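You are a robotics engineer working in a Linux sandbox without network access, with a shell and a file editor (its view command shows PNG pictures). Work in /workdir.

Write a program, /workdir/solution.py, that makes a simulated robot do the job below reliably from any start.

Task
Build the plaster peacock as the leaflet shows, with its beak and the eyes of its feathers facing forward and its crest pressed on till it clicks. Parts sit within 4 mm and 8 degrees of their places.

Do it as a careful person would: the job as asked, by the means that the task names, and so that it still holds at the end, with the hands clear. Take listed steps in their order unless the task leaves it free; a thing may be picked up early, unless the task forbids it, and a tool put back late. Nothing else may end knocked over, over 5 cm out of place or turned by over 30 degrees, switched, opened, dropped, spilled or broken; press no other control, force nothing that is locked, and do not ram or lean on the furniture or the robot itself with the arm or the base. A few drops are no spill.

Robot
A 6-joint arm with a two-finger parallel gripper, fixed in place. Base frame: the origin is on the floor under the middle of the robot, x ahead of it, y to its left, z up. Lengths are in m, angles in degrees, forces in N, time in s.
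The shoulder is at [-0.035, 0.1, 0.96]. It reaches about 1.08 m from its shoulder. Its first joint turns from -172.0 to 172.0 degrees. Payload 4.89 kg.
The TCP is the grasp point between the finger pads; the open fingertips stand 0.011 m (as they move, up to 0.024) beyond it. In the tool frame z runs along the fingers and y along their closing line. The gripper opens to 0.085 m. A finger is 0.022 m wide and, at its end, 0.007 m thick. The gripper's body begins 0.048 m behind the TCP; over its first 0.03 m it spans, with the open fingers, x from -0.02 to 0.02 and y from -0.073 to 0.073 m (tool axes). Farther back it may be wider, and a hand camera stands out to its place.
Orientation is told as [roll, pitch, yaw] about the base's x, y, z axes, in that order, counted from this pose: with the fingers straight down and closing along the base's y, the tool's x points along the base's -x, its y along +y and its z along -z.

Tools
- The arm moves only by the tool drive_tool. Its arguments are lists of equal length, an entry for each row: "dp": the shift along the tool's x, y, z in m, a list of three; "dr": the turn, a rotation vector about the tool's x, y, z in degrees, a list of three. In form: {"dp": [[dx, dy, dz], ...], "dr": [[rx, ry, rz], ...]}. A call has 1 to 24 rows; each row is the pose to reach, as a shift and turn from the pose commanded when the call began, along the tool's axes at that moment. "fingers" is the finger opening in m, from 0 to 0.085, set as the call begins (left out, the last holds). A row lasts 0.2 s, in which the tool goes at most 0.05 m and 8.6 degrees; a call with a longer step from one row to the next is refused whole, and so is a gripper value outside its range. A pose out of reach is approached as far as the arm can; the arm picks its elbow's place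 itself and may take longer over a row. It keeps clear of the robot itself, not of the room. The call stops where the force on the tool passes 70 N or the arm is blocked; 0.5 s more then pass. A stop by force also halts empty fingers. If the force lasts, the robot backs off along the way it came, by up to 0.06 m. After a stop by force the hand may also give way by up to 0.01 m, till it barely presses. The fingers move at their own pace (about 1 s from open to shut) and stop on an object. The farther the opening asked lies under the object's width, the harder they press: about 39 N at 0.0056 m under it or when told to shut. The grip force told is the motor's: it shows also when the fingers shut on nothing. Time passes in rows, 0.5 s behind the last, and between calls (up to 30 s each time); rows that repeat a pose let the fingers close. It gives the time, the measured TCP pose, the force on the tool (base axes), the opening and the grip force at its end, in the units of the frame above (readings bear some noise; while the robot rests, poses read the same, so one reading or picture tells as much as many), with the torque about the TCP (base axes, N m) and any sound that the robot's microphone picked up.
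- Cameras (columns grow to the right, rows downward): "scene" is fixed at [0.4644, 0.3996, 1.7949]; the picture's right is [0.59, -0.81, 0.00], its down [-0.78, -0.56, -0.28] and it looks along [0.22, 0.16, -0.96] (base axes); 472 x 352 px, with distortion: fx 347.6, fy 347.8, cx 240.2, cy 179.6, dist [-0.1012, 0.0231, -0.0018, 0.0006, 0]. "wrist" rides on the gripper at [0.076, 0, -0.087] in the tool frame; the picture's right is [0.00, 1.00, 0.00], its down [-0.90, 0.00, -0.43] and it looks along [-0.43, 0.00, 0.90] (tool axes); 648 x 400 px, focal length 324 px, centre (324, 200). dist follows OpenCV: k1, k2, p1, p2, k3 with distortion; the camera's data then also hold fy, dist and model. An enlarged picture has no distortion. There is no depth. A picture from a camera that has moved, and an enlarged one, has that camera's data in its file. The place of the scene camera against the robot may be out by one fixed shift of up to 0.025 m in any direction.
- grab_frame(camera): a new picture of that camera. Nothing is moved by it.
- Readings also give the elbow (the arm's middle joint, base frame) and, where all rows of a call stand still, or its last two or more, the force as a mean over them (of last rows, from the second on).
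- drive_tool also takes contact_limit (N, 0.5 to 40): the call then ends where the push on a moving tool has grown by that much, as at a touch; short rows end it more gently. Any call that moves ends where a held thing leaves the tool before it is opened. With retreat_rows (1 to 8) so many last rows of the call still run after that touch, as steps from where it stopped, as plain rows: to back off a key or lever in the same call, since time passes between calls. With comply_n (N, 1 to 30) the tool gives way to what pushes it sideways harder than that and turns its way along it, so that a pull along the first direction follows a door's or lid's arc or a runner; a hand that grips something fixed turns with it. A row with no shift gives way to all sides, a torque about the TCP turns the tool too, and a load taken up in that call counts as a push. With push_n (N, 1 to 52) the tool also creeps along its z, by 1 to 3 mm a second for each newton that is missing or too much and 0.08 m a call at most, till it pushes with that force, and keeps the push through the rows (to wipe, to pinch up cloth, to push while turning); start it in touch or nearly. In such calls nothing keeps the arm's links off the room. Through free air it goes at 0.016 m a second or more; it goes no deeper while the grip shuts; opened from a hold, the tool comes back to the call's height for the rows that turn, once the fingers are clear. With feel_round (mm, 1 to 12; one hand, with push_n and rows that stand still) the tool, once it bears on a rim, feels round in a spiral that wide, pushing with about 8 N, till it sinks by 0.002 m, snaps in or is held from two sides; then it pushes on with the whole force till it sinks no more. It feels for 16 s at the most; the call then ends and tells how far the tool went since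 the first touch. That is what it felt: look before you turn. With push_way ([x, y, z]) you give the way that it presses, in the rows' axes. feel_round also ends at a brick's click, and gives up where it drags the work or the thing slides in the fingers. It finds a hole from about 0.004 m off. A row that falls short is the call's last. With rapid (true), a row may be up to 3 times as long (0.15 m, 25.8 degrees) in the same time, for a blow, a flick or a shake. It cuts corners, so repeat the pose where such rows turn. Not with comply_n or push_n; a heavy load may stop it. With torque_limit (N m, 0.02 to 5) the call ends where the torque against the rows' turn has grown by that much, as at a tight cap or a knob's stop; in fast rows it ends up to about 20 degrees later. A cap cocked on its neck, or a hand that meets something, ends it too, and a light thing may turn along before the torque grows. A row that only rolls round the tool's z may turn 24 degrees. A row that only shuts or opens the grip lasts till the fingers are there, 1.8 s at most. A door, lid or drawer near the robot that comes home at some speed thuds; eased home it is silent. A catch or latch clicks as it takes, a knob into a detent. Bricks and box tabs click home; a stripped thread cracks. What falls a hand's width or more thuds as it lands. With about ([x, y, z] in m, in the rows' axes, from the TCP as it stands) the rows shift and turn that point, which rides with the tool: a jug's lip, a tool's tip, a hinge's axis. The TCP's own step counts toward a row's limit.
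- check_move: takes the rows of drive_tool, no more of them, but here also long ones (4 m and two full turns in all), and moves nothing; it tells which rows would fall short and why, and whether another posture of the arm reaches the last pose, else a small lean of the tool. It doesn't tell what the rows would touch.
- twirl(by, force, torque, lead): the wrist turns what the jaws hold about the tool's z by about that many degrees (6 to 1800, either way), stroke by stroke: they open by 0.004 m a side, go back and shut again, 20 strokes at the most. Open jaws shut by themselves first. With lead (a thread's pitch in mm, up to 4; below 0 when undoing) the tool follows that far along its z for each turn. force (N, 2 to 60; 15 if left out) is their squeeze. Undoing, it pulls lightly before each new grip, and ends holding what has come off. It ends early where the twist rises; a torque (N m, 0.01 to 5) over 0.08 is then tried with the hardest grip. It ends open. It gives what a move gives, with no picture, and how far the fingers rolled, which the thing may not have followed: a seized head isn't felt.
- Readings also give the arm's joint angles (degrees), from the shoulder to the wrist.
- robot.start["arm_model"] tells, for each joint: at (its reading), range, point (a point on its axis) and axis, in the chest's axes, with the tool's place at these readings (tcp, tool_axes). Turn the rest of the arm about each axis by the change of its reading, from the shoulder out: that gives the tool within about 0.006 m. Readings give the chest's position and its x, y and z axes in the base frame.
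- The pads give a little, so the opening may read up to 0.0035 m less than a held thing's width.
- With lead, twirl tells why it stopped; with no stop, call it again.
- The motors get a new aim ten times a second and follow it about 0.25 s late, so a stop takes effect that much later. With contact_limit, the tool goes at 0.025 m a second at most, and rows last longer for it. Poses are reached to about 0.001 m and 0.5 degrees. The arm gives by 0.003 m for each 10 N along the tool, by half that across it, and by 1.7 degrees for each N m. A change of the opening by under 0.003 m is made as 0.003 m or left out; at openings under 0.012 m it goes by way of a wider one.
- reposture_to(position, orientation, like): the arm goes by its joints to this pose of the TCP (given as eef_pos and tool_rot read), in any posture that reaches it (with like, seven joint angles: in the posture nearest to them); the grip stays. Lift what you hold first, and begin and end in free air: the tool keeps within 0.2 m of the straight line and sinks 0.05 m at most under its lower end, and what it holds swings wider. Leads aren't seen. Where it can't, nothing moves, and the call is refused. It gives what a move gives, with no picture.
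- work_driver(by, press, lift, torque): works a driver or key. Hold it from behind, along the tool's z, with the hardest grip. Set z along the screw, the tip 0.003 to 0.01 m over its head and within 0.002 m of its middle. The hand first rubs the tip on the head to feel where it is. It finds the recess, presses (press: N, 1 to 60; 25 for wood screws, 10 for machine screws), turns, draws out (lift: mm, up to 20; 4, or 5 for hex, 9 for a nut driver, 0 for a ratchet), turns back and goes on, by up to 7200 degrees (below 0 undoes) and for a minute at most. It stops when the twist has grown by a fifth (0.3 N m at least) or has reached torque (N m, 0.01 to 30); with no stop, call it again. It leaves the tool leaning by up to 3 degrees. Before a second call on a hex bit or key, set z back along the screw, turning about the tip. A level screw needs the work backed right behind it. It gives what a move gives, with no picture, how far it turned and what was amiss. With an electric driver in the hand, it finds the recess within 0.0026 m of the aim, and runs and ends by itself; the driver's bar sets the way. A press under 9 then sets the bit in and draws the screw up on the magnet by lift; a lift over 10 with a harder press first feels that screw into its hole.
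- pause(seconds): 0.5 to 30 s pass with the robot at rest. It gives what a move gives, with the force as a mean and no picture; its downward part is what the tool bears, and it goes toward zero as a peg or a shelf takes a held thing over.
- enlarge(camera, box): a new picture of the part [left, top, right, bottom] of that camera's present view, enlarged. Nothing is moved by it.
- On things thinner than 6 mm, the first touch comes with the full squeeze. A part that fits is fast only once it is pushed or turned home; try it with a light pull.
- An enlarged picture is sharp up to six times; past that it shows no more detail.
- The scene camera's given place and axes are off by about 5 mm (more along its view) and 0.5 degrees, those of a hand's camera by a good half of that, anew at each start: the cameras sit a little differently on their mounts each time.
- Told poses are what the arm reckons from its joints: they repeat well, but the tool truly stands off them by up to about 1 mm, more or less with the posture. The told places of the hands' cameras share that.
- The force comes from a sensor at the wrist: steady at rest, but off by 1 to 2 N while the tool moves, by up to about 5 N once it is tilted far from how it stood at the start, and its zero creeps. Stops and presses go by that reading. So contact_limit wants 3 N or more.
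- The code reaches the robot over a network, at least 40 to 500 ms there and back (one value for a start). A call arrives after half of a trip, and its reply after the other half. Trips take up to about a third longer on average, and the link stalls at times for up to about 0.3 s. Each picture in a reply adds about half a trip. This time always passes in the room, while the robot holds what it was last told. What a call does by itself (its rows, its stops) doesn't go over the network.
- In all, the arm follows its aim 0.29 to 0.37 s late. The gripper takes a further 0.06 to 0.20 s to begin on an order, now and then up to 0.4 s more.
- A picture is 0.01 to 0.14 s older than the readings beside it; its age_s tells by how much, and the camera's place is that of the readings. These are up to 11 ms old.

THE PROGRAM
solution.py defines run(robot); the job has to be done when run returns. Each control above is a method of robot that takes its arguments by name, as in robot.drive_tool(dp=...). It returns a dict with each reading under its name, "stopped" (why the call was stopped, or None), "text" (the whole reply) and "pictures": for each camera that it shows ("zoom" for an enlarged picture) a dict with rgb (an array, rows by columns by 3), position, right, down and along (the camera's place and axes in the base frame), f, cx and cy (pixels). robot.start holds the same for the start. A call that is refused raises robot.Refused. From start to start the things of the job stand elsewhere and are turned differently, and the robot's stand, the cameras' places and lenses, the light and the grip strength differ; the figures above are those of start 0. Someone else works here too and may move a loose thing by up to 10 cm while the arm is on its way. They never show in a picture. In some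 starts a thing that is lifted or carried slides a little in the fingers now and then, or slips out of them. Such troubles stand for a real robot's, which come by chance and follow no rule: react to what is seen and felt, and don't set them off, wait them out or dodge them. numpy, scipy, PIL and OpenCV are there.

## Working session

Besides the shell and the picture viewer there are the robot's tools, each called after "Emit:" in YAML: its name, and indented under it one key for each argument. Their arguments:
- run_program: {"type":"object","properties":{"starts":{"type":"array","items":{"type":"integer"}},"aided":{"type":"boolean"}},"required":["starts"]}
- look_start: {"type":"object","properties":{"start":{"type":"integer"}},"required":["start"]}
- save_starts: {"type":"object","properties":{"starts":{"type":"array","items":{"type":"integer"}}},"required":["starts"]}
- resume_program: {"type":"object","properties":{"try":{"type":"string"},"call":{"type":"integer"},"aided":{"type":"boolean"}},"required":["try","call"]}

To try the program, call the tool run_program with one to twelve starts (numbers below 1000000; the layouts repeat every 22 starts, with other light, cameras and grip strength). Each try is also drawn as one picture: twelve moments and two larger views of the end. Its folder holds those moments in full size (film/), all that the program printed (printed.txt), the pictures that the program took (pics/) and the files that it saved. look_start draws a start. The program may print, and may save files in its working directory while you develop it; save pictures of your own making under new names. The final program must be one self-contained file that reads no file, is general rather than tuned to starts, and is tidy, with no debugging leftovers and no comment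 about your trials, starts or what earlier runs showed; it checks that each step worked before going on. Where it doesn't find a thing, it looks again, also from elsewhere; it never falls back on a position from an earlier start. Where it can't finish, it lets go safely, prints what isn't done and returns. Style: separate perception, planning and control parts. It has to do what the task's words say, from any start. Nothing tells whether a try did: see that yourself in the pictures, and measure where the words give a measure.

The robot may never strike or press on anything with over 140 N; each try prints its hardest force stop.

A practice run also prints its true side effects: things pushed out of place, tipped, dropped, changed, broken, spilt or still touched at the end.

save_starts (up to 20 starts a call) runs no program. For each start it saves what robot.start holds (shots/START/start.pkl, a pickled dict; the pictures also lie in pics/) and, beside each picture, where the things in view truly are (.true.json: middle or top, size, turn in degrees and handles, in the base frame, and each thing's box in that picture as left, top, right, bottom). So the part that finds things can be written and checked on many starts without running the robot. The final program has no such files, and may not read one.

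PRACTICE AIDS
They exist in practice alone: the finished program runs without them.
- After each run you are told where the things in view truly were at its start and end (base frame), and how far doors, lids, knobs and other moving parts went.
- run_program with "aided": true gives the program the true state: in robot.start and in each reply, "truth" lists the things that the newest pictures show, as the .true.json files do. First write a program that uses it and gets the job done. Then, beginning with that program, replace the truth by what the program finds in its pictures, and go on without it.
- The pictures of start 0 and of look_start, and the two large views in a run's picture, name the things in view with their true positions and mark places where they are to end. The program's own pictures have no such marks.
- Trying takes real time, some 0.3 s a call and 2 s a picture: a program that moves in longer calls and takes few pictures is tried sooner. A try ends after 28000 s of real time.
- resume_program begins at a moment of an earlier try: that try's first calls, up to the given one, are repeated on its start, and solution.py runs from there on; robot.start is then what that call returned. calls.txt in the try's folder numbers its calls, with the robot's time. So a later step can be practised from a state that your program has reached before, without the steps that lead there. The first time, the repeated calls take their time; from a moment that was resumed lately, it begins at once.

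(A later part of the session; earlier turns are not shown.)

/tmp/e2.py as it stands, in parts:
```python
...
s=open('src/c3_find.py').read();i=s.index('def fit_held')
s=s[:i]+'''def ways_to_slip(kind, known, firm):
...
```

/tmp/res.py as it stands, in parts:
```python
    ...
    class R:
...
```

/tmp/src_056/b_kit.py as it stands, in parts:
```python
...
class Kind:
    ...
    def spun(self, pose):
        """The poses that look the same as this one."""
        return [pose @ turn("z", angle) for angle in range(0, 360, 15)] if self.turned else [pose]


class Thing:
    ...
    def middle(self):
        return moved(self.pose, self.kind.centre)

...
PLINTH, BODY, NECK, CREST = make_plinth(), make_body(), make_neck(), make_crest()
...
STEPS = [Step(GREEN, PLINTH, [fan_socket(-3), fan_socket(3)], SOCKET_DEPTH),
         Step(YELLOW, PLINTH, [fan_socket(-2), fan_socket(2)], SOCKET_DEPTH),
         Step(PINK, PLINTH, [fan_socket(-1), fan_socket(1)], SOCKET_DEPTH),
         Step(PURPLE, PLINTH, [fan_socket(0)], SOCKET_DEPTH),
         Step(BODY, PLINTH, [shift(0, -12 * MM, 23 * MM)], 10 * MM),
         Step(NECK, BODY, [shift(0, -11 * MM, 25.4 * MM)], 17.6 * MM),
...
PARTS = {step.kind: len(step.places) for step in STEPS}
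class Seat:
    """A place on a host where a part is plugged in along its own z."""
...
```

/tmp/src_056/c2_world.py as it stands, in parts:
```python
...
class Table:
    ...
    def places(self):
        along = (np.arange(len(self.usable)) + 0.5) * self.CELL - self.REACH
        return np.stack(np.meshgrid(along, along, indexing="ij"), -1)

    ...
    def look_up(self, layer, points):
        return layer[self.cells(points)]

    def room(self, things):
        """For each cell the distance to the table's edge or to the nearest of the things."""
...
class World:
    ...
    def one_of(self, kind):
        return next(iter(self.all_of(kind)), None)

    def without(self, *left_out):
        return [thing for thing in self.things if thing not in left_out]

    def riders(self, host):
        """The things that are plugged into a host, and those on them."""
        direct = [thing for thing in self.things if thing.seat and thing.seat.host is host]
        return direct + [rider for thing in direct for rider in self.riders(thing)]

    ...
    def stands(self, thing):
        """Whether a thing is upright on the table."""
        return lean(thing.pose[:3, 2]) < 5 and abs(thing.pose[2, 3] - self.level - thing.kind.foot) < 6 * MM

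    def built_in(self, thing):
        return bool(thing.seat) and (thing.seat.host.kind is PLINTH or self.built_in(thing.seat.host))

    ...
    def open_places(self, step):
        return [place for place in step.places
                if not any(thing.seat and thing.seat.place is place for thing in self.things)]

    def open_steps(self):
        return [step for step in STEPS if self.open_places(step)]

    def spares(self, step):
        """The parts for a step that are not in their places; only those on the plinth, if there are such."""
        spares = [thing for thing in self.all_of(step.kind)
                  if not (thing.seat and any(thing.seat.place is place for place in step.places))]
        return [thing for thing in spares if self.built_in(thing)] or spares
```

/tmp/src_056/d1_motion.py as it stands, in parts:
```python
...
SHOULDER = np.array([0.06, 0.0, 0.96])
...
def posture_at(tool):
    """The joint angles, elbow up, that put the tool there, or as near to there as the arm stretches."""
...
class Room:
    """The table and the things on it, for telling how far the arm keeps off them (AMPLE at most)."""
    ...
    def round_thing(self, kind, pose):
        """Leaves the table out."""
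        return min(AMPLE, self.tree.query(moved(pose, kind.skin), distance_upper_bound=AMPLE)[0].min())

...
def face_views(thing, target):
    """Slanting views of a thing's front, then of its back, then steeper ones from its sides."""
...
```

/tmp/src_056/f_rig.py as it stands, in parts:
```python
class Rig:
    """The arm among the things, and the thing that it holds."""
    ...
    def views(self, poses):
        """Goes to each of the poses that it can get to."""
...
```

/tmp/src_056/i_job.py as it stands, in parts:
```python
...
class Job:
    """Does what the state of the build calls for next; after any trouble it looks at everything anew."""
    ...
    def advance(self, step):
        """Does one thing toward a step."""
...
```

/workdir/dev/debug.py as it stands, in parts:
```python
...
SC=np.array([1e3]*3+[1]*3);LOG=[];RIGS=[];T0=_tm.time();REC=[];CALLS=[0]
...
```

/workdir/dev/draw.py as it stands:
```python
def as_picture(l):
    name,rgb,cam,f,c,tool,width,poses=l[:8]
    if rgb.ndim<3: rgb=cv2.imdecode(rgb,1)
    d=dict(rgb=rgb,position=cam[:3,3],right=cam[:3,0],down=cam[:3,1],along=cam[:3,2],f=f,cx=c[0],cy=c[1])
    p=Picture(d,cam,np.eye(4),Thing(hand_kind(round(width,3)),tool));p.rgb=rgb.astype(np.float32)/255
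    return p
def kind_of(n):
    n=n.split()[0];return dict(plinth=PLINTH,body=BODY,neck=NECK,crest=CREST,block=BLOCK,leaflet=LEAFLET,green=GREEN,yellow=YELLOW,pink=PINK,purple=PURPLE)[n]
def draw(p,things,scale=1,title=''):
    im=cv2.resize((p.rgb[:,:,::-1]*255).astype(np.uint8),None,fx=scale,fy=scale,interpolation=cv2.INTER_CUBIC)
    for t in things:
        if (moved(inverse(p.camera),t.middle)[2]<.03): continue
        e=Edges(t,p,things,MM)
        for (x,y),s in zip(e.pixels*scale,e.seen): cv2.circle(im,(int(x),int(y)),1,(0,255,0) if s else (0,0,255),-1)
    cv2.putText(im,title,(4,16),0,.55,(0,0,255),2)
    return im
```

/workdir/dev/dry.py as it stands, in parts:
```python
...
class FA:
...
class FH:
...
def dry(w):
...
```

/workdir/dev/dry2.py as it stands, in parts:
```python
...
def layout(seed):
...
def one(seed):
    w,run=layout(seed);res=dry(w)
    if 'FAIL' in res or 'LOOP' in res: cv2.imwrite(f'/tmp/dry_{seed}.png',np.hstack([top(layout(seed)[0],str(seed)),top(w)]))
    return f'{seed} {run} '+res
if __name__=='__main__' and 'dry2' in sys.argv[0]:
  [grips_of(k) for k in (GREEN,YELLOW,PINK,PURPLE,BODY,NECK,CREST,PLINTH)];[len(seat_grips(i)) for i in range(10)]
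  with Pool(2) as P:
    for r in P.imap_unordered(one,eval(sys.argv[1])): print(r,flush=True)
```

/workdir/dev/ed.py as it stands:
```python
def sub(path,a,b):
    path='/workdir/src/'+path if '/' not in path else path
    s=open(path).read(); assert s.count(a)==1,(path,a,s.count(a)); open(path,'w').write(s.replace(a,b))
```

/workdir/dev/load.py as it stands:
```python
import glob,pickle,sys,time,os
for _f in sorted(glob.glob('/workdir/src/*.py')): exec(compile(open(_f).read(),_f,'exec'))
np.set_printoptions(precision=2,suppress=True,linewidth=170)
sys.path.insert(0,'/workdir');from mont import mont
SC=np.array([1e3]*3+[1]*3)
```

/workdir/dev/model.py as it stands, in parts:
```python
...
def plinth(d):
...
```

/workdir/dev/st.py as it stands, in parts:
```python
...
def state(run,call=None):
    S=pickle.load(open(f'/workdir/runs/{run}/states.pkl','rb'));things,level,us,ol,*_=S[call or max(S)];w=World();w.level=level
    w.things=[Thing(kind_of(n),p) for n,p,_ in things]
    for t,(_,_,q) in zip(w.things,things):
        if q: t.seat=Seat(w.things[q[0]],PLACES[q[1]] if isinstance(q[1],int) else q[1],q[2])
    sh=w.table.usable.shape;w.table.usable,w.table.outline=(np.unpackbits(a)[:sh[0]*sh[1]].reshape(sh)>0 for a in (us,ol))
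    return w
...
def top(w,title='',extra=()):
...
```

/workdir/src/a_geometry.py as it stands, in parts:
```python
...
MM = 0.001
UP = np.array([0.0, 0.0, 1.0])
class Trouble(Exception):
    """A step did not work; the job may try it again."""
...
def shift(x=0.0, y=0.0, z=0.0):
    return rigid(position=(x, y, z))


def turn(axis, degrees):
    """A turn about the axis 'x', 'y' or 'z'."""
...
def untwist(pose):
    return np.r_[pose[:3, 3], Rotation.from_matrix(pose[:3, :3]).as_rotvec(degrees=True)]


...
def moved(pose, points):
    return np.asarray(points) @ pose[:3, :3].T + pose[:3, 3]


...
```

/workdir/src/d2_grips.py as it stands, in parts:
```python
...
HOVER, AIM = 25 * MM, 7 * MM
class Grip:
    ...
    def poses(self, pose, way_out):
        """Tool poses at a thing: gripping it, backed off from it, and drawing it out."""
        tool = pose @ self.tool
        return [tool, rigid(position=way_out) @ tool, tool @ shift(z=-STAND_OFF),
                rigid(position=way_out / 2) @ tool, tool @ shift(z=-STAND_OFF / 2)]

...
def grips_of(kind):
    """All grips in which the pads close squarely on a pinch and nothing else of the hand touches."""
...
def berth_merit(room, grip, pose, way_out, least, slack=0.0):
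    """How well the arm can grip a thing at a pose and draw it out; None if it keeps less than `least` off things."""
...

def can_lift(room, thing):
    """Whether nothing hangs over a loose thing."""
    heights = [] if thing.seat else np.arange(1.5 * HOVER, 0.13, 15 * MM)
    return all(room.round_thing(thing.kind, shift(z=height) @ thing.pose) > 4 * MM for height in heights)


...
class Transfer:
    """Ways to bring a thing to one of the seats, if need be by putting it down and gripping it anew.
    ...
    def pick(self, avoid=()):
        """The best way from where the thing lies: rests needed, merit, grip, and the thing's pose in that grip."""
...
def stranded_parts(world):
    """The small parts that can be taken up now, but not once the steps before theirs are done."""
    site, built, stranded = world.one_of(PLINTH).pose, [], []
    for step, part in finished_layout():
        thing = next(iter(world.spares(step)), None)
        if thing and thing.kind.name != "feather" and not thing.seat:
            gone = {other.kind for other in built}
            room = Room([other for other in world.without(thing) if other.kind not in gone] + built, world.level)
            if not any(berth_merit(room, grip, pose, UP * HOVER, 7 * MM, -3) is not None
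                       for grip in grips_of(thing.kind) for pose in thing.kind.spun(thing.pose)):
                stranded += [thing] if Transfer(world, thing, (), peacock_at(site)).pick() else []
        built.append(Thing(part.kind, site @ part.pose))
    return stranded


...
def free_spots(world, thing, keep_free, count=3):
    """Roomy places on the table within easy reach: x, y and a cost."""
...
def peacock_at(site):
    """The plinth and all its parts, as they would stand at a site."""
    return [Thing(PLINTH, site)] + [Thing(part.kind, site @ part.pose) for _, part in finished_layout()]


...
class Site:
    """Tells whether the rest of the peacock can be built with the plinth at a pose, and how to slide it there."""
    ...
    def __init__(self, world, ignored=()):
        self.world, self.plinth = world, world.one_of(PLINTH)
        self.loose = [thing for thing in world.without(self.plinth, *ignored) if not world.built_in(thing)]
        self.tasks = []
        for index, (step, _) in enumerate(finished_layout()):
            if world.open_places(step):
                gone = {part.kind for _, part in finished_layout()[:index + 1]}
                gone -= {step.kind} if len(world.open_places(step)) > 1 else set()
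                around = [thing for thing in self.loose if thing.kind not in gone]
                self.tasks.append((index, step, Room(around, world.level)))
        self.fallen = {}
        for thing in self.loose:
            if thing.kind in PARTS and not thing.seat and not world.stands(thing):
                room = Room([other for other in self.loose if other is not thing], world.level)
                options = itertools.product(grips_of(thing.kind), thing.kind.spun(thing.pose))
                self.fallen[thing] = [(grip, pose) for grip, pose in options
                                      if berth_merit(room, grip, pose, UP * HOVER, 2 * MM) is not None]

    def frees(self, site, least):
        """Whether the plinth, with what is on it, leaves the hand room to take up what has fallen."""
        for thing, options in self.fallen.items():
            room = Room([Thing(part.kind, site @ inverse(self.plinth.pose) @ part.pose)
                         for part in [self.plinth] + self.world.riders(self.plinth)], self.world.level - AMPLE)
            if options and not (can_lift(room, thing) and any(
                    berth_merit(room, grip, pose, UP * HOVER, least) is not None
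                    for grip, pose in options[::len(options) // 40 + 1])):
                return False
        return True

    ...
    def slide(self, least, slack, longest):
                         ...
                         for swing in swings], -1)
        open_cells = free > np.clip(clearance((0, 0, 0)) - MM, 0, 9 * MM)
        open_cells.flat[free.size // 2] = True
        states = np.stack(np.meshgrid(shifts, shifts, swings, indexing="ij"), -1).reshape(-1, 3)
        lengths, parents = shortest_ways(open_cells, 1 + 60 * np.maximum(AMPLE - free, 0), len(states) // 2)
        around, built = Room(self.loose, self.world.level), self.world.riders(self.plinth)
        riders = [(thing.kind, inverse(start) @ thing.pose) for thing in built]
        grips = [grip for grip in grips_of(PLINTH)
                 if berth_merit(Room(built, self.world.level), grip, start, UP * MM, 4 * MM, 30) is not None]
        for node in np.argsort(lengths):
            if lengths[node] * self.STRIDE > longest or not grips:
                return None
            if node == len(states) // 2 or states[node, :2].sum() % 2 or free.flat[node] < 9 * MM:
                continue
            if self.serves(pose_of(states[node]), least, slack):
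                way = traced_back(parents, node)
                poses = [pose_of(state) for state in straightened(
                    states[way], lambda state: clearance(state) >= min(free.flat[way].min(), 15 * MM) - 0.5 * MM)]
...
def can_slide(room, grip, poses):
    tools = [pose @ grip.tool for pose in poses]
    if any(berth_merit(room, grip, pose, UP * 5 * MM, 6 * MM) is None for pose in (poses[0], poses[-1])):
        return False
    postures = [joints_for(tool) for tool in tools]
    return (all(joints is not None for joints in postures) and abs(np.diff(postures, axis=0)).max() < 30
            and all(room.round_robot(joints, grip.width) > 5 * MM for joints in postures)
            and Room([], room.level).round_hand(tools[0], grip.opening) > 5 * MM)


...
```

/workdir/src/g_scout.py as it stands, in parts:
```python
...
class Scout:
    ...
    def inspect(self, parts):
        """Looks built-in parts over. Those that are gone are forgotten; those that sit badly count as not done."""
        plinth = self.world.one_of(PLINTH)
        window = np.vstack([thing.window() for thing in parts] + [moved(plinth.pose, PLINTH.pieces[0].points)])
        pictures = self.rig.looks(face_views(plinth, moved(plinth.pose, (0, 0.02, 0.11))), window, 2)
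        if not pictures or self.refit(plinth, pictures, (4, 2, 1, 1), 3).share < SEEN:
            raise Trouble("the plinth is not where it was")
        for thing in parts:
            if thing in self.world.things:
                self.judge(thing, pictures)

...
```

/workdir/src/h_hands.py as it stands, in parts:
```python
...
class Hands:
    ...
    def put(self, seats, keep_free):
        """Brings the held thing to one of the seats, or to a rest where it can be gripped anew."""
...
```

View /tmp/dry_10.png

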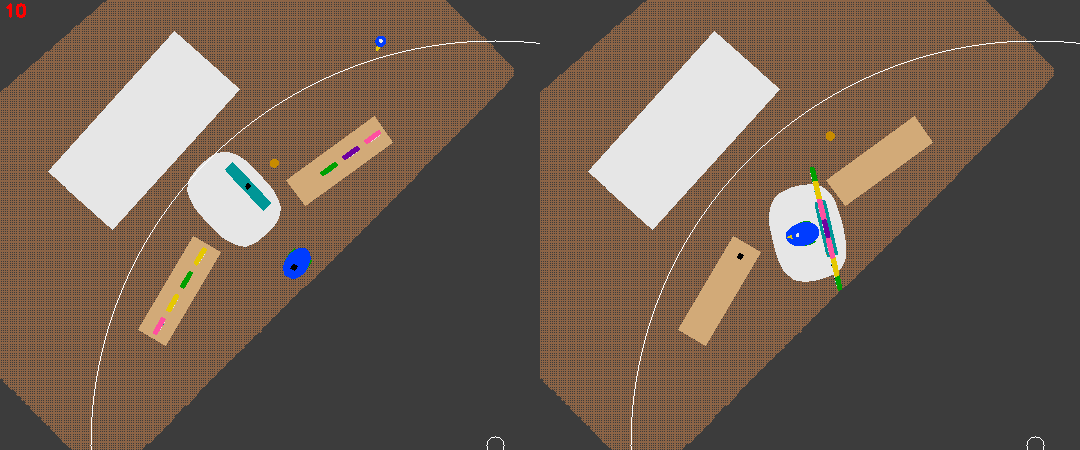

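```bash
sleep 570; grep -c . /tmp/dry2.txt; grep -E "FAIL|LOOP|Error|views [01]$" /tmp/dry2.txt
```

```text
59
10 057_start450 28s bo0.0 REST SLIDE-167 gr0.0 gr0.6 ye0.0 ye0.2 pi0.0 pi0.0 pu0.1 bo0.1 ne0.1 DRAG FAIL there is no way to bring the crest to its place as it lies
38 058_start456 33s SLIDE105 gr0.0 gr0.0 REST gr0.5 ye0.0 ye0.2 pi0.0 pi0.0 pu0.1 bo0.1 ne0.0 DRAG FAIL there is no way to bring the crest to its place as it lies
54 057_start450 7s SLIDE-167 gr0.0 gr0.5 ye0.0 ye0.2 pi0.0 pi0.0 pu0.1 DRAG FAIL there is no way to bring the body to its place as it lies
```

```bash
cd /workdir && export OMP_NUM_THREADS=1 && cat > dev/t51.py <<'E'
exec(open('/workdir/dev/dry2.py').read())
def _drag(s,t):
    w=s.w;room=Room(w.without(t),w.level)
    print('drag',t,t.middle*1e3,'can_lift',can_lift(room,t))
    for least,slack in((7*MM,-3),(4*MM,0)):
        print(least,[round(g.cost,2) for g in grips_of(t.kind) if any(berth_merit(room,g,p,UP*1.5*HOVER,least,slack) is not None for p in t.kind.spun(t.pose))][:12])
    T=Transfer(w,t,(),peacock_at(w.one_of(PLINTH).pose));print('rests',len(T.rests),free_spots(w,t,T.keep_free))
    cv2.imwrite(f'/tmp/d{seed}.png',top(w,str(seed)))
FH.drag=_drag
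for seed in map(int,sys.argv[1:]):
    w,run=layout(seed);print(dry(w))
cv2.imwrite('m0.png',np.hstack([cv2.imread(f'/tmp/d{s}.png') for s in sys.argv[1:] if os.path.exists(f'/tmp/d{s}.png')]))
E
python dev/t51.py 10 38 54
```

```text
drag crest [687.17 490.31 749.77] can_lift False
0.007 [0.37, 0.37, 0.42, 0.42, 0.47, 0.47, 0.67, 0.67, 1.77, 1.77, 1.87, 1.87]
0.004 [0.37, 0.37, 0.42, 0.42, 0.47, 0.47, 0.57, 0.57, 0.57, 0.57, 0.67, 0.67]
rests 3 [(np.float64(0.8380000000000001), np.float64(0.16600000000000015), np.float64(0.17883308687853036)), (np.float64(0.19400000000000017), np.float64(0.79), np.float64(0.358872042587744)), (np.float64(0.3660000000000001), np.float64(0.5860000000000001), np.float64(0.5156333400719141))]
47s bo0.0 REST SLIDE-167 gr0.0 gr0.6 ye0.0 ye0.2 pi0.0 pi0.0 pu0.1 bo0.1 ne0.1 FAIL there is no way to bring the crest to its place as it lies
drag crest [579.45 395.24 749.59] can_lift False
0.007 [0.37, 0.37, 0.47, 0.67, 0.67, 1.04, 1.04, 1.37, 1.37, 1.77, 1.77, 1.87]
0.004 [0.37, 0.37, 0.47, 0.47, 0.57, 0.57, 0.57, 0.57, 0.67, 0.67, 0.84, 0.84]
rests 3 [(np.float64(0.41000000000000014), np.float64(0.5860000000000001), np.float64(0.20234826128909272)), (np.float64(0.8460000000000001), np.float64(0.15400000000000014), np.float64(0.2265094673715806)), (np.float64(0.746), np.float64(0.2260000000000002), np.float64(0.4081197966884882))]
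37s SLIDE105 gr0.0 gr0.0 REST gr0.5 ye0.0 ye0.2 pi0.0 pi0.0 pu0.1 bo0.1 ne0.0 FAIL there is no way to bring the crest to its place as it lies
drag body [385.98 452.71 762.13] can_lift False
0.007 [np.float64(0.47), np.float64(0.47), np.float64(0.74), np.float64(1.07), np.float64(1.27), np.float64(1.47), np.float64(1.74), np.float64(2.07), 3.47, 3.74]
0.004 [np.float64(0.12), np.float64(0.27), np.float64(0.47), np.float64(0.47), np.float64(0.74), np.float64(1.07), np.float64(1.27), np.float64(1.47), np.float64(1.74), np.float64(2.07), 3.47, 3.74]
rests 36 [(np.float64(0.79), np.float64(0.32200000000000006), np.float64(0.21232189144974245)), (np.float64(0.09400000000000008), np.float64(0.798), np.float64(0.22609274467240542)), (np.float64(0.734), np.float64(0.15800000000000014), np.float64(0.22802292451282163))]
8s SLIDE-167 gr0.0 gr0.5 ye0.0 ye0.2 pi0.0 pi0.0 pu0.1 FAIL there is no way to bring the body to its place as it lies
```

View /workdir/m0.png

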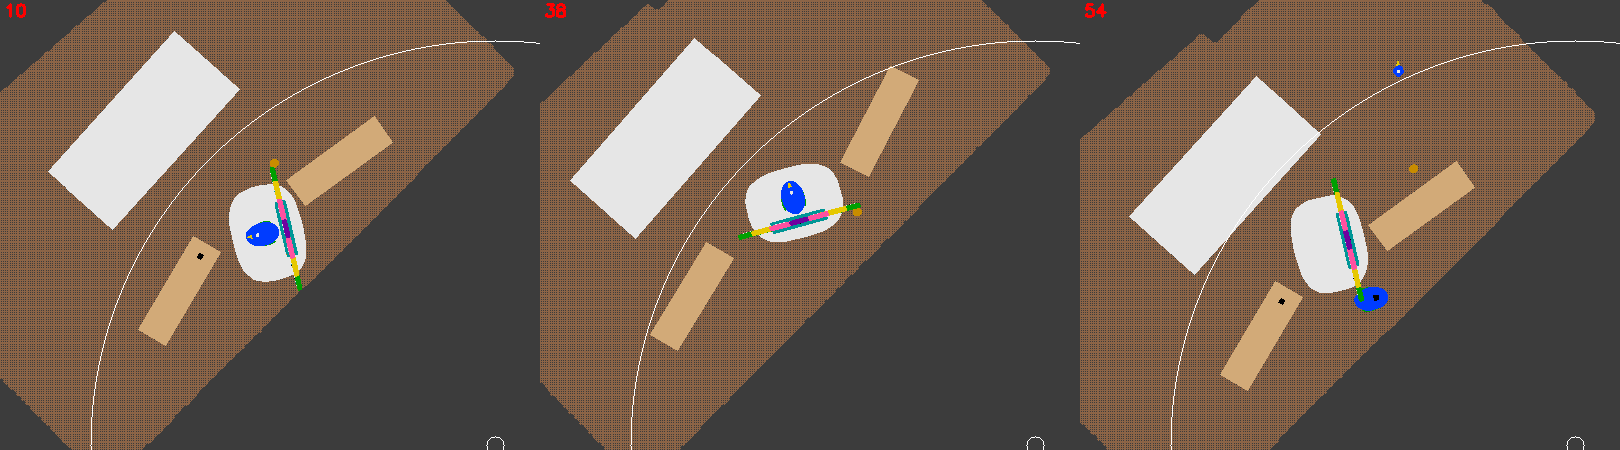

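```bash
cd /workdir && export OMP_NUM_THREADS=1 && python - <<'E'
exec(open('/workdir/dev/ed.py').read())
sub('d2_grips.py','''def can_lift(room, thing):
    """Whether nothing hangs over a loose thing."""
    heights = [] if thing.seat else np.arange(1.5 * HOVER, 0.13, 15 * MM)
    return all(room.round_thing(thing.kind, shift(z=height) @ thing.pose) > 4 * MM for height in heights)
''','''def can_lift(room, thing, least=4 * MM):
    """Whether nothing hangs over a loose thing."""
    heights = [] if thing.seat else np.arange(1.5 * HOVER, 0.13, 15 * MM)
    return all(room.round_thing(thing.kind, shift(z=height) @ thing.pose) > least for height in heights)


def can_take(room, thing, least, slack):
    """Whether a loose thing can be gripped in some way and lifted."""
    options = itertools.product(grips_of(thing.kind), thing.kind.spun(thing.pose))
    return can_lift(room, thing, least) and any(
        berth_merit(room, grip, pose, UP * 1.5 * HOVER, least, slack) is not None for grip, pose in options)
''')
sub('d2_grips.py','''            if not any(berth_merit(room, grip, pose, UP * HOVER, 7 * MM, -3) is not None
                       for grip in grips_of(thing.kind) for pose in thing.kind.spun(thing.pose)):
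                stranded += [thing] if Transfer(world, thing, (), peacock_at(site)).pick() else []
''','''            if not can_take(room, thing, 7 * MM, -3) and Transfer(world, thing, (), peacock_at(site)).pick():
                stranded.append(thing)
''')
sub('d2_grips.py','''        self.fallen = {}
        for thing in self.loose:
            if thing.kind in PARTS and not thing.seat and not world.stands(thing):
''','''        self.awkward = {}
        for thing in self.loose:
            if thing.kind in PARTS and not thing.seat and not (
                    world.stands(thing) and can_take(Room(world.without(thing), world.level), thing, 4 * MM, 0)):
''')
sub('d2_grips.py','''                self.fallen[thing] = [(grip, pose) for grip, pose in options
                                      if berth''','''                self.awkward[thing] = [(grip, pose) for grip, pose in options
                                       if berth''')
sub('d2_grips.py','''to take up what has fallen."""
        for thing, options in self.fallen.items():''','''to take up fallen and hemmed-in parts."""
        for thing, options in self.awkward.items():''')
E
sleep 420; grep -c . /tmp/dry2.txt; grep -E "FAIL|LOOP|Error|views [01]$" /tmp/dry2.txt
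```

```text
96
10 057_start450 28s bo0.0 REST SLIDE-167 gr0.0 gr0.6 ye0.0 ye0.2 pi0.0 pi0.0 pu0.1 bo0.1 ne0.1 DRAG FAIL there is no way to bring the crest to its place as it lies
38 058_start456 33s SLIDE105 gr0.0 gr0.0 REST gr0.5 ye0.0 ye0.2 pi0.0 pi0.0 pu0.1 bo0.1 ne0.0 DRAG FAIL there is no way to bring the crest to its place as it lies
54 057_start450 7s SLIDE-167 gr0.0 gr0.5 ye0.0 ye0.2 pi0.0 pi0.0 pu0.1 DRAG FAIL there is no way to bring the body to its place as it lies
58 058_start454 54s bo0.0 REST SLIDE178 gr0.0 gr0.1 REST gr0.1 REST gr0.6 ye0.0 ye2.1 REST ye0.2 pi0.0 pi0.0 pu0.0 REST pu0.1 bo0.1 ne0.0 FAIL there is no way to get at the crest
66 057_start440 67s gr0.0 FAIL there is no way to bring the green feather to its place as it lies
72 057_start446 11s gr0.0 gr0.1 ye0.0 ye0.0 pi0.0 pi0.0 pu0.1 bo0.1 DRAG FAIL there is no way to bring the neck to its place as it lies
```

```bash
cd /workdir && export OMP_NUM_THREADS=1 && python - <<'E'
s=open('dev/dry2.py').read()
s=s.replace("RUNS=",'''def dry(w,disturb=None):
    out=[];j=Job.__new__(Job);j.rig=Rig.__new__(Rig);j.rig.arm=FA();j.rig.world=j.world=w;j.rig.held=j.rig.grip=None
    j.hands=FH(j.rig,out);j.site_ready=False;j.clearing=None;j.fumbles=0;t0=time.process_time();tr=0
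    for n in range(80):
        if not w.open_steps(): break
        try:
            if disturb and not j.rig.held and j.site_ready: disturb(w,out)
            j.advance(w.open_steps()[0])
        except Trouble as e:
            out.append(f'<{str(e)[9:40]}>');tr+=1;j.site_ready=False
            if tr>3: out.append('FAIL');break
    else: out.append('LOOP')
    if not w.open_steps(): out.append('views %d'%len(list(j.rig.views(face_views(w.one_of(PLINTH),moved(w.one_of(PLINTH).pose,(0,.02,.11)))))))
    return f'{time.process_time()-t0:.0f}s '+' '.join(out)
RUNS=''',1).replace("with Pool(2) as P:\n    for r in P.imap_unordered(one,eval(sys.argv[1])): print(r,flush=True)","for s in eval(sys.argv[1]): print(one(s),flush=True)")
open('dev/dry2.py','w').write(s)
E
sleep 200; grep -c . /tmp/dry2.txt; grep -E "FAIL|LOOP|Error|views [01]$" /tmp/dry2.txt | tail -n +7;  python dev/dry2.py "[10,38,54,58,66,72]"
```

```text
110
10 057_start450 50s bo0.0 REST SLIDE-167 cr0.1 REST gr0.0 gr0.6 ye0.0 ye0.2 pi0.0 pi0.0 pu0.1 bo0.1 ne0.1 cr0.1 views 9
38 058_start456 48s SLIDE105 cr0.1 REST gr0.0 gr0.0 REST gr0.5 ye0.0 ye0.2 pi0.0 pi0.0 pu0.1 bo0.1 ne0.0 cr0.1 views 7
54 057_start450 36s SLIDE-167 bo0.0 REST gr0.0 gr0.5 ye0.0 ye0.2 pi0.0 pi0.0 pu0.1 bo0.1 ne0.0 REST ne0.0 cr0.1 views 9
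58 058_start454 65s bo0.0 REST SLIDE178 cr0.1 REST gr0.0 gr0.1 REST gr0.1 REST gr0.6 ye0.0 ye2.1 REST ye0.2 pi0.0 pi0.0 pu0.0 REST pu0.1 bo0.1 ne0.0 cr0.1 views 7
66 057_start440 92s gr0.0 <no way to bring the green feath> bo0.7 REST SLIDE-36 gr0.6 ye0.1 ye0.2 pi0.0 pi0.2 pu0.1 bo0.1 ne0.0 cr0.2 views 8
72 057_start446 18s ne0.0 REST gr0.0 gr0.0 ye0.0 ye0.0 pi0.0 pi0.0 pu0.1 bo0.1 ne0.0 cr0.1 views 9
```

```bash
cd /workdir && export OMP_NUM_THREADS=1 && cat > dev/dry3.py <<'E'
exec(open('/workdir/dev/dry2.py').read())
def disturber(seed):
    r=np.random.default_rng(seed+999);done=set();when=r.integers(0,7)
    def move(w,t,out,gapm):
        p0=t.pose;others=w.without(t,*w.riders(t));room=w.table.room([o for o in others if not w.built_in(o)]);R=Room(others,w.level)
        for m in range(200):
            xy=moved(turn('z',r.uniform(0,360)),(r.uniform(.05,.1),0,0))[:2];w.put(t,shift(*(p0[:2,3]+xy))@turn('z',r.uniform(-20,20))@shift(*-p0[:2,3])@p0)
            if w.table.look_up(room,moved(t.pose,t.kind.points)).min()>gapm and math.dist(t.middle[:2],SHOULDER[:2])<.98 and all(R.round_thing(q.kind,q.pose)>.008 for q in [t]+w.riders(t)):
                out.append('MOVE'+str(t)[:2]);return True
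        w.put(t,p0)
    def disturb(w,out):
        st=w.open_steps()[0]
        if seed%2 and STEPS.index(st)==when and PLINTH not in done:
            done.add(PLINTH)
            if move(w,w.one_of(PLINTH),out,.012): raise Trouble('the plinth is not where it was')
        if not seed%2 and st.kind in (BODY,NECK,CREST) and st.kind not in done:
            done.add(st.kind);t=w.one_of(st.kind)
            if move(w,t,out,.012) and not Transfer(w,t,[Seat(w.one_of(st.host),st.places[0],st.depth)],peacock_at(w.one_of(PLINTH).pose)).pick(): raise Trouble('there is no way to take it')
    return disturb
def one(seed):
    w,run=layout(seed);res=dry(w,disturber(seed))
    if 'FAIL' in res or 'LOOP' in res or 'DRAG' in res: cv2.imwrite(f'/tmp/dry_{seed}.png',top(w,str(seed)));pickle.dump([(str(t),t.pose) for t in w.things],open(f'/tmp/dry_{seed}.pkl','wb'))
    return f'{seed} {run} '+res
if 'dry3' in sys.argv[0]:
    for s in eval(sys.argv[1]): print(one(s),flush=True)
E
(python dev/dry3.py "range(200,266)" > /tmp/dry3.txt 2>&1 &) ; sleep 575; grep -c . /tmp/dry3.txt; grep -E "FAIL|LOOP|Error|DRAG|no way|views [01]$" /tmp/dry3.txt
```

```text
16
```

```bash
sleep 575; grep -c . /tmp/dry3.txt; grep -E "FAIL|LOOP|Error|DRAG|no way|views [01]$" /tmp/dry3.txt
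```

```text
21
```

```bash
cat /tmp/dry3.txt | cut -c1-200; top -bn1 | head -12; which py-spy
```

```text
200 057_start442 36s SLIDE-45 gr0.3 gr0.2 ye0.0 ye0.1 pi0.0 pi0.1 pu0.1 MOVEbo bo0.1 MOVEne ne0.0 MOVEcr cr0.1 views 8
201 057_start443 18s gr0.0 gr0.2 ye0.0 ye0.0 pi0.0 pi0.2 pu0.1 MOVEpl <h is not where it was> bo0.1 ne0.0 cr0.1 views 8
202 057_start444 35s SLIDE23 gr0.0 gr0.5 ye0.0 ye0.2 pi0.0 pi0.0 pu0.1 MOVEbo bo0.1 MOVEne ne0.0 MOVEcr cr0.1 views 10
203 057_start445 38s SLIDE173 gr0.0 gr0.0 REST gr0.5 ye0.0 ye0.2 pi0.0 pi0.0 pu0.1 MOVEpl <h is not where it was> SLIDE-174 bo1.1 ne0.0 cr0.1 views 6
204 057_start446 25s gr0.0 gr0.0 ye0.1 ye0.0 pi0.0 pi0.1 pu2.0 REST pu0.1 MOVEbo bo0.1 MOVEne ne1.6 MOVEcr cr0.1 views 8
205 057_start447 26s SLIDE-45 gr0.1 gr0.0 REST gr0.5 ye0.0 ye0.0 REST ye0.2 pi0.0 pi0.1 pu0.1 MOVEpl <h is not where it was> bo0.1 ne1.1 REST ne0.0 cr0.1 views 5
206 058_start492 32s SLIDE-44 ne2.2 REST gr0.0 REST gr0.3 gr0.0 REST gr0.3 ye0.2 ye0.2 pi0.0 pi0.0 pu0.1 MOVEbo bo1.1 MOVEne ne0.0 MOVEcr cr0.1 views 8
207 057_start449 62s SLIDE171 bo0.0 REST gr0.0 gr0.0 REST gr0.6 MOVEpl <h is not where it was> SLIDE-179 ye0.0 ye0.4 pi0.0 pi0.0 pu0.1 bo0.1 ne0.0 cr0.1 views 6
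208 057_start450 31s SLIDE-37 gr0.3 gr0.4 ye0.1 ye0.2 pi0.0 pi0.0 pu0.1 MOVEbo bo0.1 MOVEne ne0.0 REST ne0.0 MOVEcr cr0.1 views 8
209 057_start451 24s gr0.0 gr0.0 REST gr0.5 ye0.0 ye0.2 pi0.0 pi0.0 pu0.1 MOVEpl <h is not where it was> bo0.1 ne0.0 cr0.1 views 9
210 058_start452 38s SLIDE-38 bo0.1 REST gr0.3 gr0.2 REST gr0.0 REST gr0.3 ye0.0 ye0.2 pi0.0 pi0.0 pu0.1 MOVEbo bo0.1 MOVEne ne0.1 MOVEcr cr0.1 views 7
211 058_start453 33s SLIDE93 gr0.0 gr0.0 REST gr0.5 MOVEpl <h is not where it was> SLIDE91 ye0.0 ye0.4 pi0.0 pi0.1 pu0.1 bo0.1 ne0.0 cr0.1 views 8
212 058_start454 63s bo0.0 REST SLIDE178 gr0.0 gr0.0 REST gr0.5 ye0.0 ye0.1 pi0.0 pi0.2 pu0.1 MOVEbo bo0.1 MOVEne ne0.0 MOVEcr cr0.1 views 6
213 058_start455 23s SLIDE100 MOVEpl <h is not where it was> SLIDE109 gr0.0 gr0.0 REST gr0.5 ye0.0 ye0.2 pi0.0 pi0.0 pu0.1 bo1.1 ne0.0 cr0.1 views 8
214 058_start456 43s SLIDE75 gr0.0 gr0.0 REST gr0.5 ye0.0 ye0.2 pi0.0 pi0.0 pu0.1 MOVEbo bo1.1 MOVEne ne0.0 MOVEcr cr0.1 views 9
215 058_start457 34s SLIDE82 gr0.0 gr0.0 REST gr0.5 ye0.0 ye0.0 REST ye0.2 MOVEpl <h is not where it was> SLIDE94 pi0.0 pi0.1 pu0.1 bo0.1 ne0.0 cr0.1 views 6
216 058_start458 33s SLIDE-33 gr0.3 gr0.0 REST gr0.3 ye0.2 ye0.0 pi0.0 pi0.0 pu0.1 MOVEbo bo1.1 MOVEne ne0.1 MOVEcr cr0.1 views 8
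217 058_start459 36s SLIDE163 gr0.0 gr0.0 REST gr0.5 MOVEpl <h is not where it was> ye0.0 ye0.4 pi0.0 pi0.2 pu0.1 bo0.1 ne0.0 cr1.4 views 7
218 058_start460 37s SLIDE-8 bo0.0 REST gr0.0 gr0.5 ye0.0 ye0.2 pi0.0 pi0.0 pu0.1 MOVEbo bo0.1 MOVEne ne0.0 MOVEcr cr0.1 views 8
219 058_start461 29s SLIDE-179 gr0.0 gr0.5 ye0.0 ye0.2 MOVEpl <h is not where it was> pi0.1 pi0.2 pu0.1 bo0.1 ne0.0 cr0.1 views 8
220 057_start440 52s bo0.0 REST SLIDE-46 cr0.1 REST gr0.4 gr0.0 REST gr0.3 ye0.0 ye0.1 pi0.0 pi0.0 pu0.1 MOVEbo bo1.1 MOVEne ne1.6 MOVEcr cr0.1 views 8
top - 07:52:50 up 19:21,  0 users,  load average: 1.00, 1.00, 1.15
Tasks: 81 total, 2 running, 79 sleep, 0 d-sleep, 0 stopped, 0 zombie
%Cpu(s): 50.0 us,  0.0 sy,  0.0 ni, 50.0 id,  0.0 wa,  0.0 hi,  0.0 si,  0.0 st 
MiB Mem :   3984.7 total,   3464.8 free,    487.4 used,    313.2 buff/cache     
MiB Swap:      0.0 total,      0.0 free,      0.0 used.   3497.4 avail Mem 

  PID USER      PR  NI    VIRT    RES    SHR S  %CPU  %MEM     TIME+ COMMAND
16288 agent     20   0  510568 122856  56224 R  99.1   3.0  19:11.27 python3.13
    1 root      10 -10   67888  15808   9968 S   0.0   0.4   5:00.56 process_a+
    2 root      20   0       0      0      0 S   0.0   0.0   0:00.02 kthreadd
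    3 root      20   0       0      0      0 S   0.0   0.0   0:00.00 pool_work+
    4 root       0 -20       0      0      0 I   0.0   0.0   0:00.00 kworker/R+which: no py-spy in (/usr/local/sbin:/usr/local/bin:/usr/sbin:/usr/bin:/sbin:/bin)
```

```bash
cd /workdir && export OMP_NUM_THREADS=1 && tail -n 2 /tmp/dry3.txt; pkill -f dry3.py; cat > dev/t52.py <<'E'
exec(open('/workdir/dev/dry3.py').read())
seed=int(sys.argv[1]);n=[0]
_s=Site.slide
def sl(s,*a):
    t0=time.time();r=_s(s,*a);print(' slide',a,len(s.loose),list(map(str,s.awkward)),bool(r),'%.0f'%(time.time()-t0),flush=True);return r
Site.slide=sl
_a=Job.advance
def adv(s,step):
    if not s.rig.held:
        print(s.hands.out[-3:],s.site_ready,flush=True);cv2.imwrite('m0.png',top(s.world,str(seed)))
        ix=lambda p:next((i for i,q in enumerate(PLACES) if q is p),p);w=s.world
        os.makedirs(f'runs/dry{seed}',exist_ok=True)
        pickle.dump({1:([(str(t),t.pose,t.seat and (w.things.index(t.seat.host),ix(t.seat.place),t.seat.depth)) for t in w.things],w.level,np.packbits(w.table.usable),np.packbits(w.table.outline))},open(f'runs/dry{seed}/states.pkl','wb'))
    _a(s,step)
Job.advance=adv
print(one(seed))
E
timeout 200 python dev/t52.py 221
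```

```text
219 058_start461 29s SLIDE-179 gr0.0 gr0.5 ye0.0 ye0.2 MOVEpl <h is not where it was> pi0.1 pi0.2 pu0.1 bo0.1 ne0.0 cr0.1 views 8
220 057_start440 52s bo0.0 REST SLIDE-46 cr0.1 REST gr0.4 gr0.0 REST gr0.3 ye0.0 ye0.1 pi0.0 pi0.0 pu0.1 MOVEbo bo1.1 MOVEne ne1.6 MOVEcr cr0.1 views 8
[] False
 slide (0.011, -6, 0.3) 13 [] True 4
['SLIDE96'] False
['SLIDE96'] True
['SLIDE96', 'gr0.1'] True
['gr0.1', 'gr0.0', 'REST'] True
['gr0.0', 'REST', 'gr0.5'] True
['REST', 'gr0.5', 'ye0.0'] True
['ye0.0', 'ye0.0', 'REST'] True
['ye0.0', 'REST', 'ye0.2'] True
['REST', 'ye0.2', 'pi0.0'] True
['pi0.0', 'MOVEpl', '<h is not where it was>'] False
 slide (0.011, -6, 0.3) 7 [] False 45
 slide (0.011, -6, 0.3) 6 [] False 40
 slide (0.011, -6, 0.3) 6 [] False 47
```

View /workdir/m0.png

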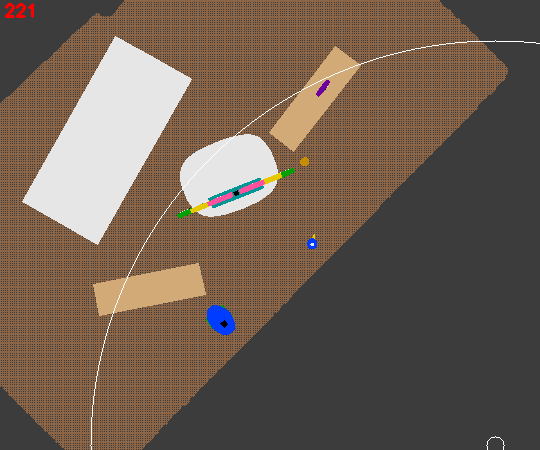

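```bash
cd /workdir && export OMP_NUM_THREADS=1 && cat > dev/t53.py <<'E'
exec(open('/workdir/dev/st.py').read())
w=state('dry221');S=Site(w);start=S.plinth.pose;built=w.riders(S.plinth);around=Room(S.loose,w.level)
for g in grips_of(PLINTH):
    a=berth_merit(Room(built,w.level),g,start,UP*MM,4*MM,30)
    if a is not None: print('%.2f'%g.cost,untwist(g.tool@turn('x',180))*SC,berth_merit(around,g,start,UP*5*MM,6*MM),[posture_at(p)[2].round() for p in g.poses(start,UP*.005)])
kf=peacock_at(start)
for step in w.open_steps()[:2]:
    seats=[Seat(S.plinth,p,step.depth) for p in w.open_places(step)]
    print(step.kind.name,Transfer(w,w.spares(step)[0],seats,kf).pick())
E
python dev/t53.py; grep -n -B12 -A3 "TROUBLE" runs/058_start452/debug.txt | cut -c1-150 | head -60; cat runs/047_start1019/printed.txt runs/048_start1024/printed.txt
```

```text
2.13 [ -0.   -18.69  51.65   7.85   7.85 -89.75] None [np.float64(27.0), np.float64(27.0), np.float64(14.0), np.float64(27.0), np.float64(22.0)]
feather Pick(detours=0, merit=np.float64(5.5239210540550525), grip=<__main__.Grip object at 0x7fb48472aad0>, pose=array([[ 0.79,  0.61,  0.  ,  0.85],
       [-0.61,  0.79, -0.  ,  0.38],
       [-0.  , -0.  ,  1.  ,  0.75],
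       [ 0.  ,  0.  ,  0.  ,  1.  ]]))
body Pick(detours=0, merit=np.float64(3.996093818583746), grip=<__main__.Grip object at 0x7fb486a62cd0>, pose=array([[ 0.66,  0.75, -0.  ,  0.34],
       [-0.75,  0.66,  0.  ,  0.61],
       [ 0.  ,  0.  ,  1.  ,  0.74],
       [ 0.  ,  0.  ,  0.  ,  1.  ]]))
1-   0 c0 STOCK
2-  14 c6     #[0, 1, 2] on_table leaflet 0.66/378 [ 7.8 -4.5  0.3 -0.1 -0.   0.7] 
3-  85 c34   missing [] blocks 2 corr [ 0.8 -3.2 -3.6  0.  -0.1 -0. ]
4- 105 c34 SLIDE [543.9 685.6 740.6   0.    0.   11.8] [543.9 655.6 740.6   0.    0.  -38.2]
5- 121 c38     #[21] on_table plinth 0.13/212 [-0.2  0.2 -0.2 -0.1  0.1  2.6]  TRUE [66.7 -2.5 -0.3] tilt 0/0.1
6: 121 c38 TROUBLE the plinth is not where it was
7- 121 c38 STOCK
8- 132 c43     #[22, 23] on_table plinth 0.94/410 [67.7 -0.   0.3  0.  -0.1 -3. ]  TRUE [-0.9  0.8 -0.8] tilt 0/0.1
9- 169 c59     #[24, 34, 36] on_table block 0.89/220 [-0.4 -0.1  0.   0.   0.1  0.3] 
Trouble: the neck is not where it was.
Trouble: the neck is not where it was.
The peacock is built.
Trouble: the plinth is not where it was.
The peacock is built.
```

```bash
cd /workdir && export OMP_NUM_THREADS=1 && python - <<'E'
exec(open('/workdir/dev/ed.py').read())
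sub('d2_grips.py','''                 if berth_merit(Room(built, self.world.level), grip, start, UP * MM, 4 * MM, 30) is not None]
''','''                 if berth_merit(around, grip, start, UP * 5 * MM, 6 * MM) is not None
                 and berth_merit(Room(built, self.world.level), grip, start, UP * MM, 4 * MM) is not None]
''')
sub('d2_grips.py','''    if any(berth_merit(room, grip, pose, UP * 5 * MM, 6 * MM) is None for pose in (poses[0], poses[-1])):
        return False
''','''    if berth_merit(room, grip, poses[-1], UP * 5 * MM, 6 * MM) is None:
        return False
''')
E
(python dev/dry3.py "range(221,256)" > /tmp/dry3.txt 2>&1 &) ; sleep 570; cut -c1-230 /tmp/dry3.txt
```

```text
221 057_start441 47s SLIDE96 gr0.1 gr0.0 REST gr0.5 ye0.0 ye0.0 REST ye0.2 pi0.0 pi0.0 MOVEpl <h is not where it was> pu0.1 <no way to bring the body to its> <no way to bring the body to its> <no way to bring the body to its> FAIL
222 057_start442 31s SLIDE-45 gr0.3 gr0.0 REST gr0.3 ye0.0 ye0.1 pi0.0 pi0.1 pu0.1 MOVEbo bo0.1 MOVEne ne0.0 MOVEcr cr0.1 views 8
223 057_start443 21s gr0.0 gr0.2 ye0.0 ye0.0 MOVEpl <h is not where it was> pi0.0 pi0.0 pu0.1 bo0.1 ne0.0 cr0.1 views 8
224 057_start444 52s SLIDE23 gr0.0 gr0.0 REST gr0.5 ye0.0 ye0.0 REST ye0.2 pi0.0 pi0.0 pu0.1 MOVEbo bo1.1 MOVEne ne0.0 MOVEcr cr0.1 views 10
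225 057_start445 80s SLIDE173 gr0.0 gr0.6 MOVEpl <h is not where it was> SLIDE-178 ye0.0 ye0.0 REST ye0.4 pi0.0 pi0.1 pu0.1 bo1.0 REST bo0.1 ne0.0 cr0.1 views 6
226 057_start446 25s gr0.0 gr0.0 ye0.0 ye0.1 pi0.0 pi2.0 REST pi0.1 pu0.1 MOVEbo bo0.1 MOVEne <no way to take it> <> <> <> FAIL
227 057_start447 28s MOVEpl <h is not where it was> SLIDE-50 gr0.0 gr0.5 ye0.0 ye0.2 pi0.0 pi0.1 pu0.1 bo0.1 ne0.1 REST ne0.0 cr0.1 views 7
228 058_start492 60s gr0.3 gr0.1 REST gr0.6 ye0.0 ye0.0 pi0.0 pi0.0 pu0.1 MOVEbo bo0.1 MOVEne ne3.5 REST ne1.9 REST ne0.0 MOVEcr cr0.1 views 7
229 057_start449 60s SLIDE-179 bo0.0 REST gr0.0 gr0.0 REST gr0.5 ye0.0 ye0.0 REST ye0.2 pi0.0 pi0.0 pu0.1 bo0.1 ne1.2 REST ne0.0 MOVEpl <h is not where it was> cr0.1 views 7
230 057_start450 49s SLIDE-157 gr0.0 gr0.5 ye0.0 ye0.2 pi0.0 pi0.0 pu0.1 MOVEbo bo0.0 REST bo0.1 MOVEne ne0.0 MOVEcr cr0.1 views 10
231 057_start451 25s SLIDE82 gr0.0 gr0.5 ye0.0 ye0.2 MOVEpl <h is not where it was> pi0.0 pi0.1 pu0.1 bo0.1 ne0.0 cr0.1 views 10
232 058_start452 47s SLIDE-28 bo0.0 REST gr0.4 gr0.0 REST gr0.3 ye0.0 ye0.0 REST ye0.0 pi0.0 pi0.0 pu0.1 MOVEbo bo0.1 MOVEne ne0.1 MOVEcr cr0.1 views 8
233 058_start453 30s SLIDE73 gr0.0 gr0.0 REST gr0.5 MOVEpl <h is not where it was> ye0.0 ye0.4 pi0.0 pi0.0 pu0.1 bo0.1 ne0.0 cr0.1 views 8
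```

```bash
cd /workdir && export OMP_NUM_THREADS=1 && tail -n +14 /tmp/dry3.txt | cut -c1-230; pgrep -af dry3; grep -n "def can_slide" -A10 src/d2_grips.py; grep -n "grips = \[grip for grip in grips_of(PLINTH)" -A4 src/d2_grips.py
```

```text
234 058_start454 60s bo0.0 REST SLIDE-42 cr0.1 REST gr0.0 gr0.0 REST gr0.3 ye0.0 ye0.2 REST ye0.0 pi0.0 pi0.0 pu0.1 MOVEbo bo0.1 MOVEne ne0.0 MOVEcr cr0.1 views 7
235 058_start455 22s SLIDE90 gr0.0 gr0.0 REST gr0.5 ye0.0 ye0.2 pi0.0 pi0.0 pu0.1 bo0.1 ne0.0 MOVEpl <h is not where it was> cr0.1 views 8
236 058_start456 62s SLIDE105 cr0.1 REST gr0.0 gr0.1 REST gr0.6 ye0.0 ye0.2 pi0.0 pi0.0 pu0.1 MOVEbo bo0.1 MOVEne ne0.1 REST ne0.0 MOVEcr cr0.1 views 7
237 058_start457 29s SLIDE72 gr0.0 gr0.0 REST gr0.5 ye0.0 ye0.0 REST ye0.2 pi0.0 pi0.0 pu0.1 MOVEpl <h is not where it was> bo0.1 ne0.0 cr0.1 views 9
238 058_start458 31s SLIDE-33 gr0.3 gr0.0 REST gr0.3 ye0.1 ye0.1 pi0.0 pi0.1 pu0.1 MOVEbo bo1.1 MOVEne ne0.0 MOVEcr cr0.1 views 8
239 058_start459 26s SLIDE-87 gr0.1 gr0.0 REST gr0.5 ye0.0 ye0.2 pi0.0 pi0.0 pu0.1 MOVEpl <h is not where it was> bo0.1 ne0.0 cr0.3 views 8
240 058_start460 48s SLIDE102 gr0.0 gr0.6 ye0.0 ye0.2 pi0.0 pi0.1 pu0.1 MOVEbo <no way to take it> SLIDE52 bo1.4 REST bo0.1 MOVEne ne0.0 MOVEcr cr0.2 views 5
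241 058_start461 29s SLIDE-159 gr0.0 gr0.0 REST gr0.5 ye0.0 ye0.0 MOVEpl <h is not where it was> pi0.0 pi0.0 pu0.1 bo0.1 ne0.0 cr0.1 views 8
242 057_start440 72s SLIDE174 gr0.0 gr0.6 ye0.0 ye0.2 pi0.0 pi0.0 pu0.1 MOVEbo bo0.1 MOVEne ne1.2 MOVEcr cr0.1 views 6
243 057_start441 59s SLIDE106 gr0.0 gr0.0 REST gr0.5 ye0.0 ye0.2 pi0.0 pi0.0 MOVEpl <h is not where it was> SLIDE99 pu0.1 bo0.1 ne1.2 cr0.1 views 6
Traceback (most recent call last):
  File "/workdir/dev/dry3.py", line 25, in <module>
    for s in eval(sys.argv[1]): print(one(s),flush=True)
                                      ~~~^^^
  File "/workdir/dev/dry3.py", line 21, in one
    w,run=layout(seed);res=dry(w,disturber(seed))
    ^^^^^
TypeError: cannot unpack non-iterable NoneType object
482:def can_slide(room, grip, poses):
483-    tools = [pose @ grip.tool for pose in poses]
484-    if berth_merit(room, grip, poses[-1], UP * 5 * MM, 6 * MM) is None:
485-        return False
486-    postures = [joints_for(tool) for tool in tools]
487-    return (all(joints is not None for joints in postures) and abs(np.diff(postures, axis=0)).max() < 30
488-            and all(room.round_robot(joints, grip.width) > 5 * MM for joints in postures)
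489-            and Room([], room.level).round_hand(tools[0], grip.opening) > 5 * MM)
490-
491-
492-def plan_slide(world):
436:        grips = [grip for grip in grips_of(PLINTH)
437-                 if berth_merit(around, grip, start, UP * 5 * MM, 6 * MM) is not None
438-                 and berth_merit(Room(built, self.world.level), grip, start, UP * MM, 4 * MM) is not None]
439-        for node in np.argsort(lengths):
440-            if lengths[node] * self.STRIDE > longest or not grips:
```

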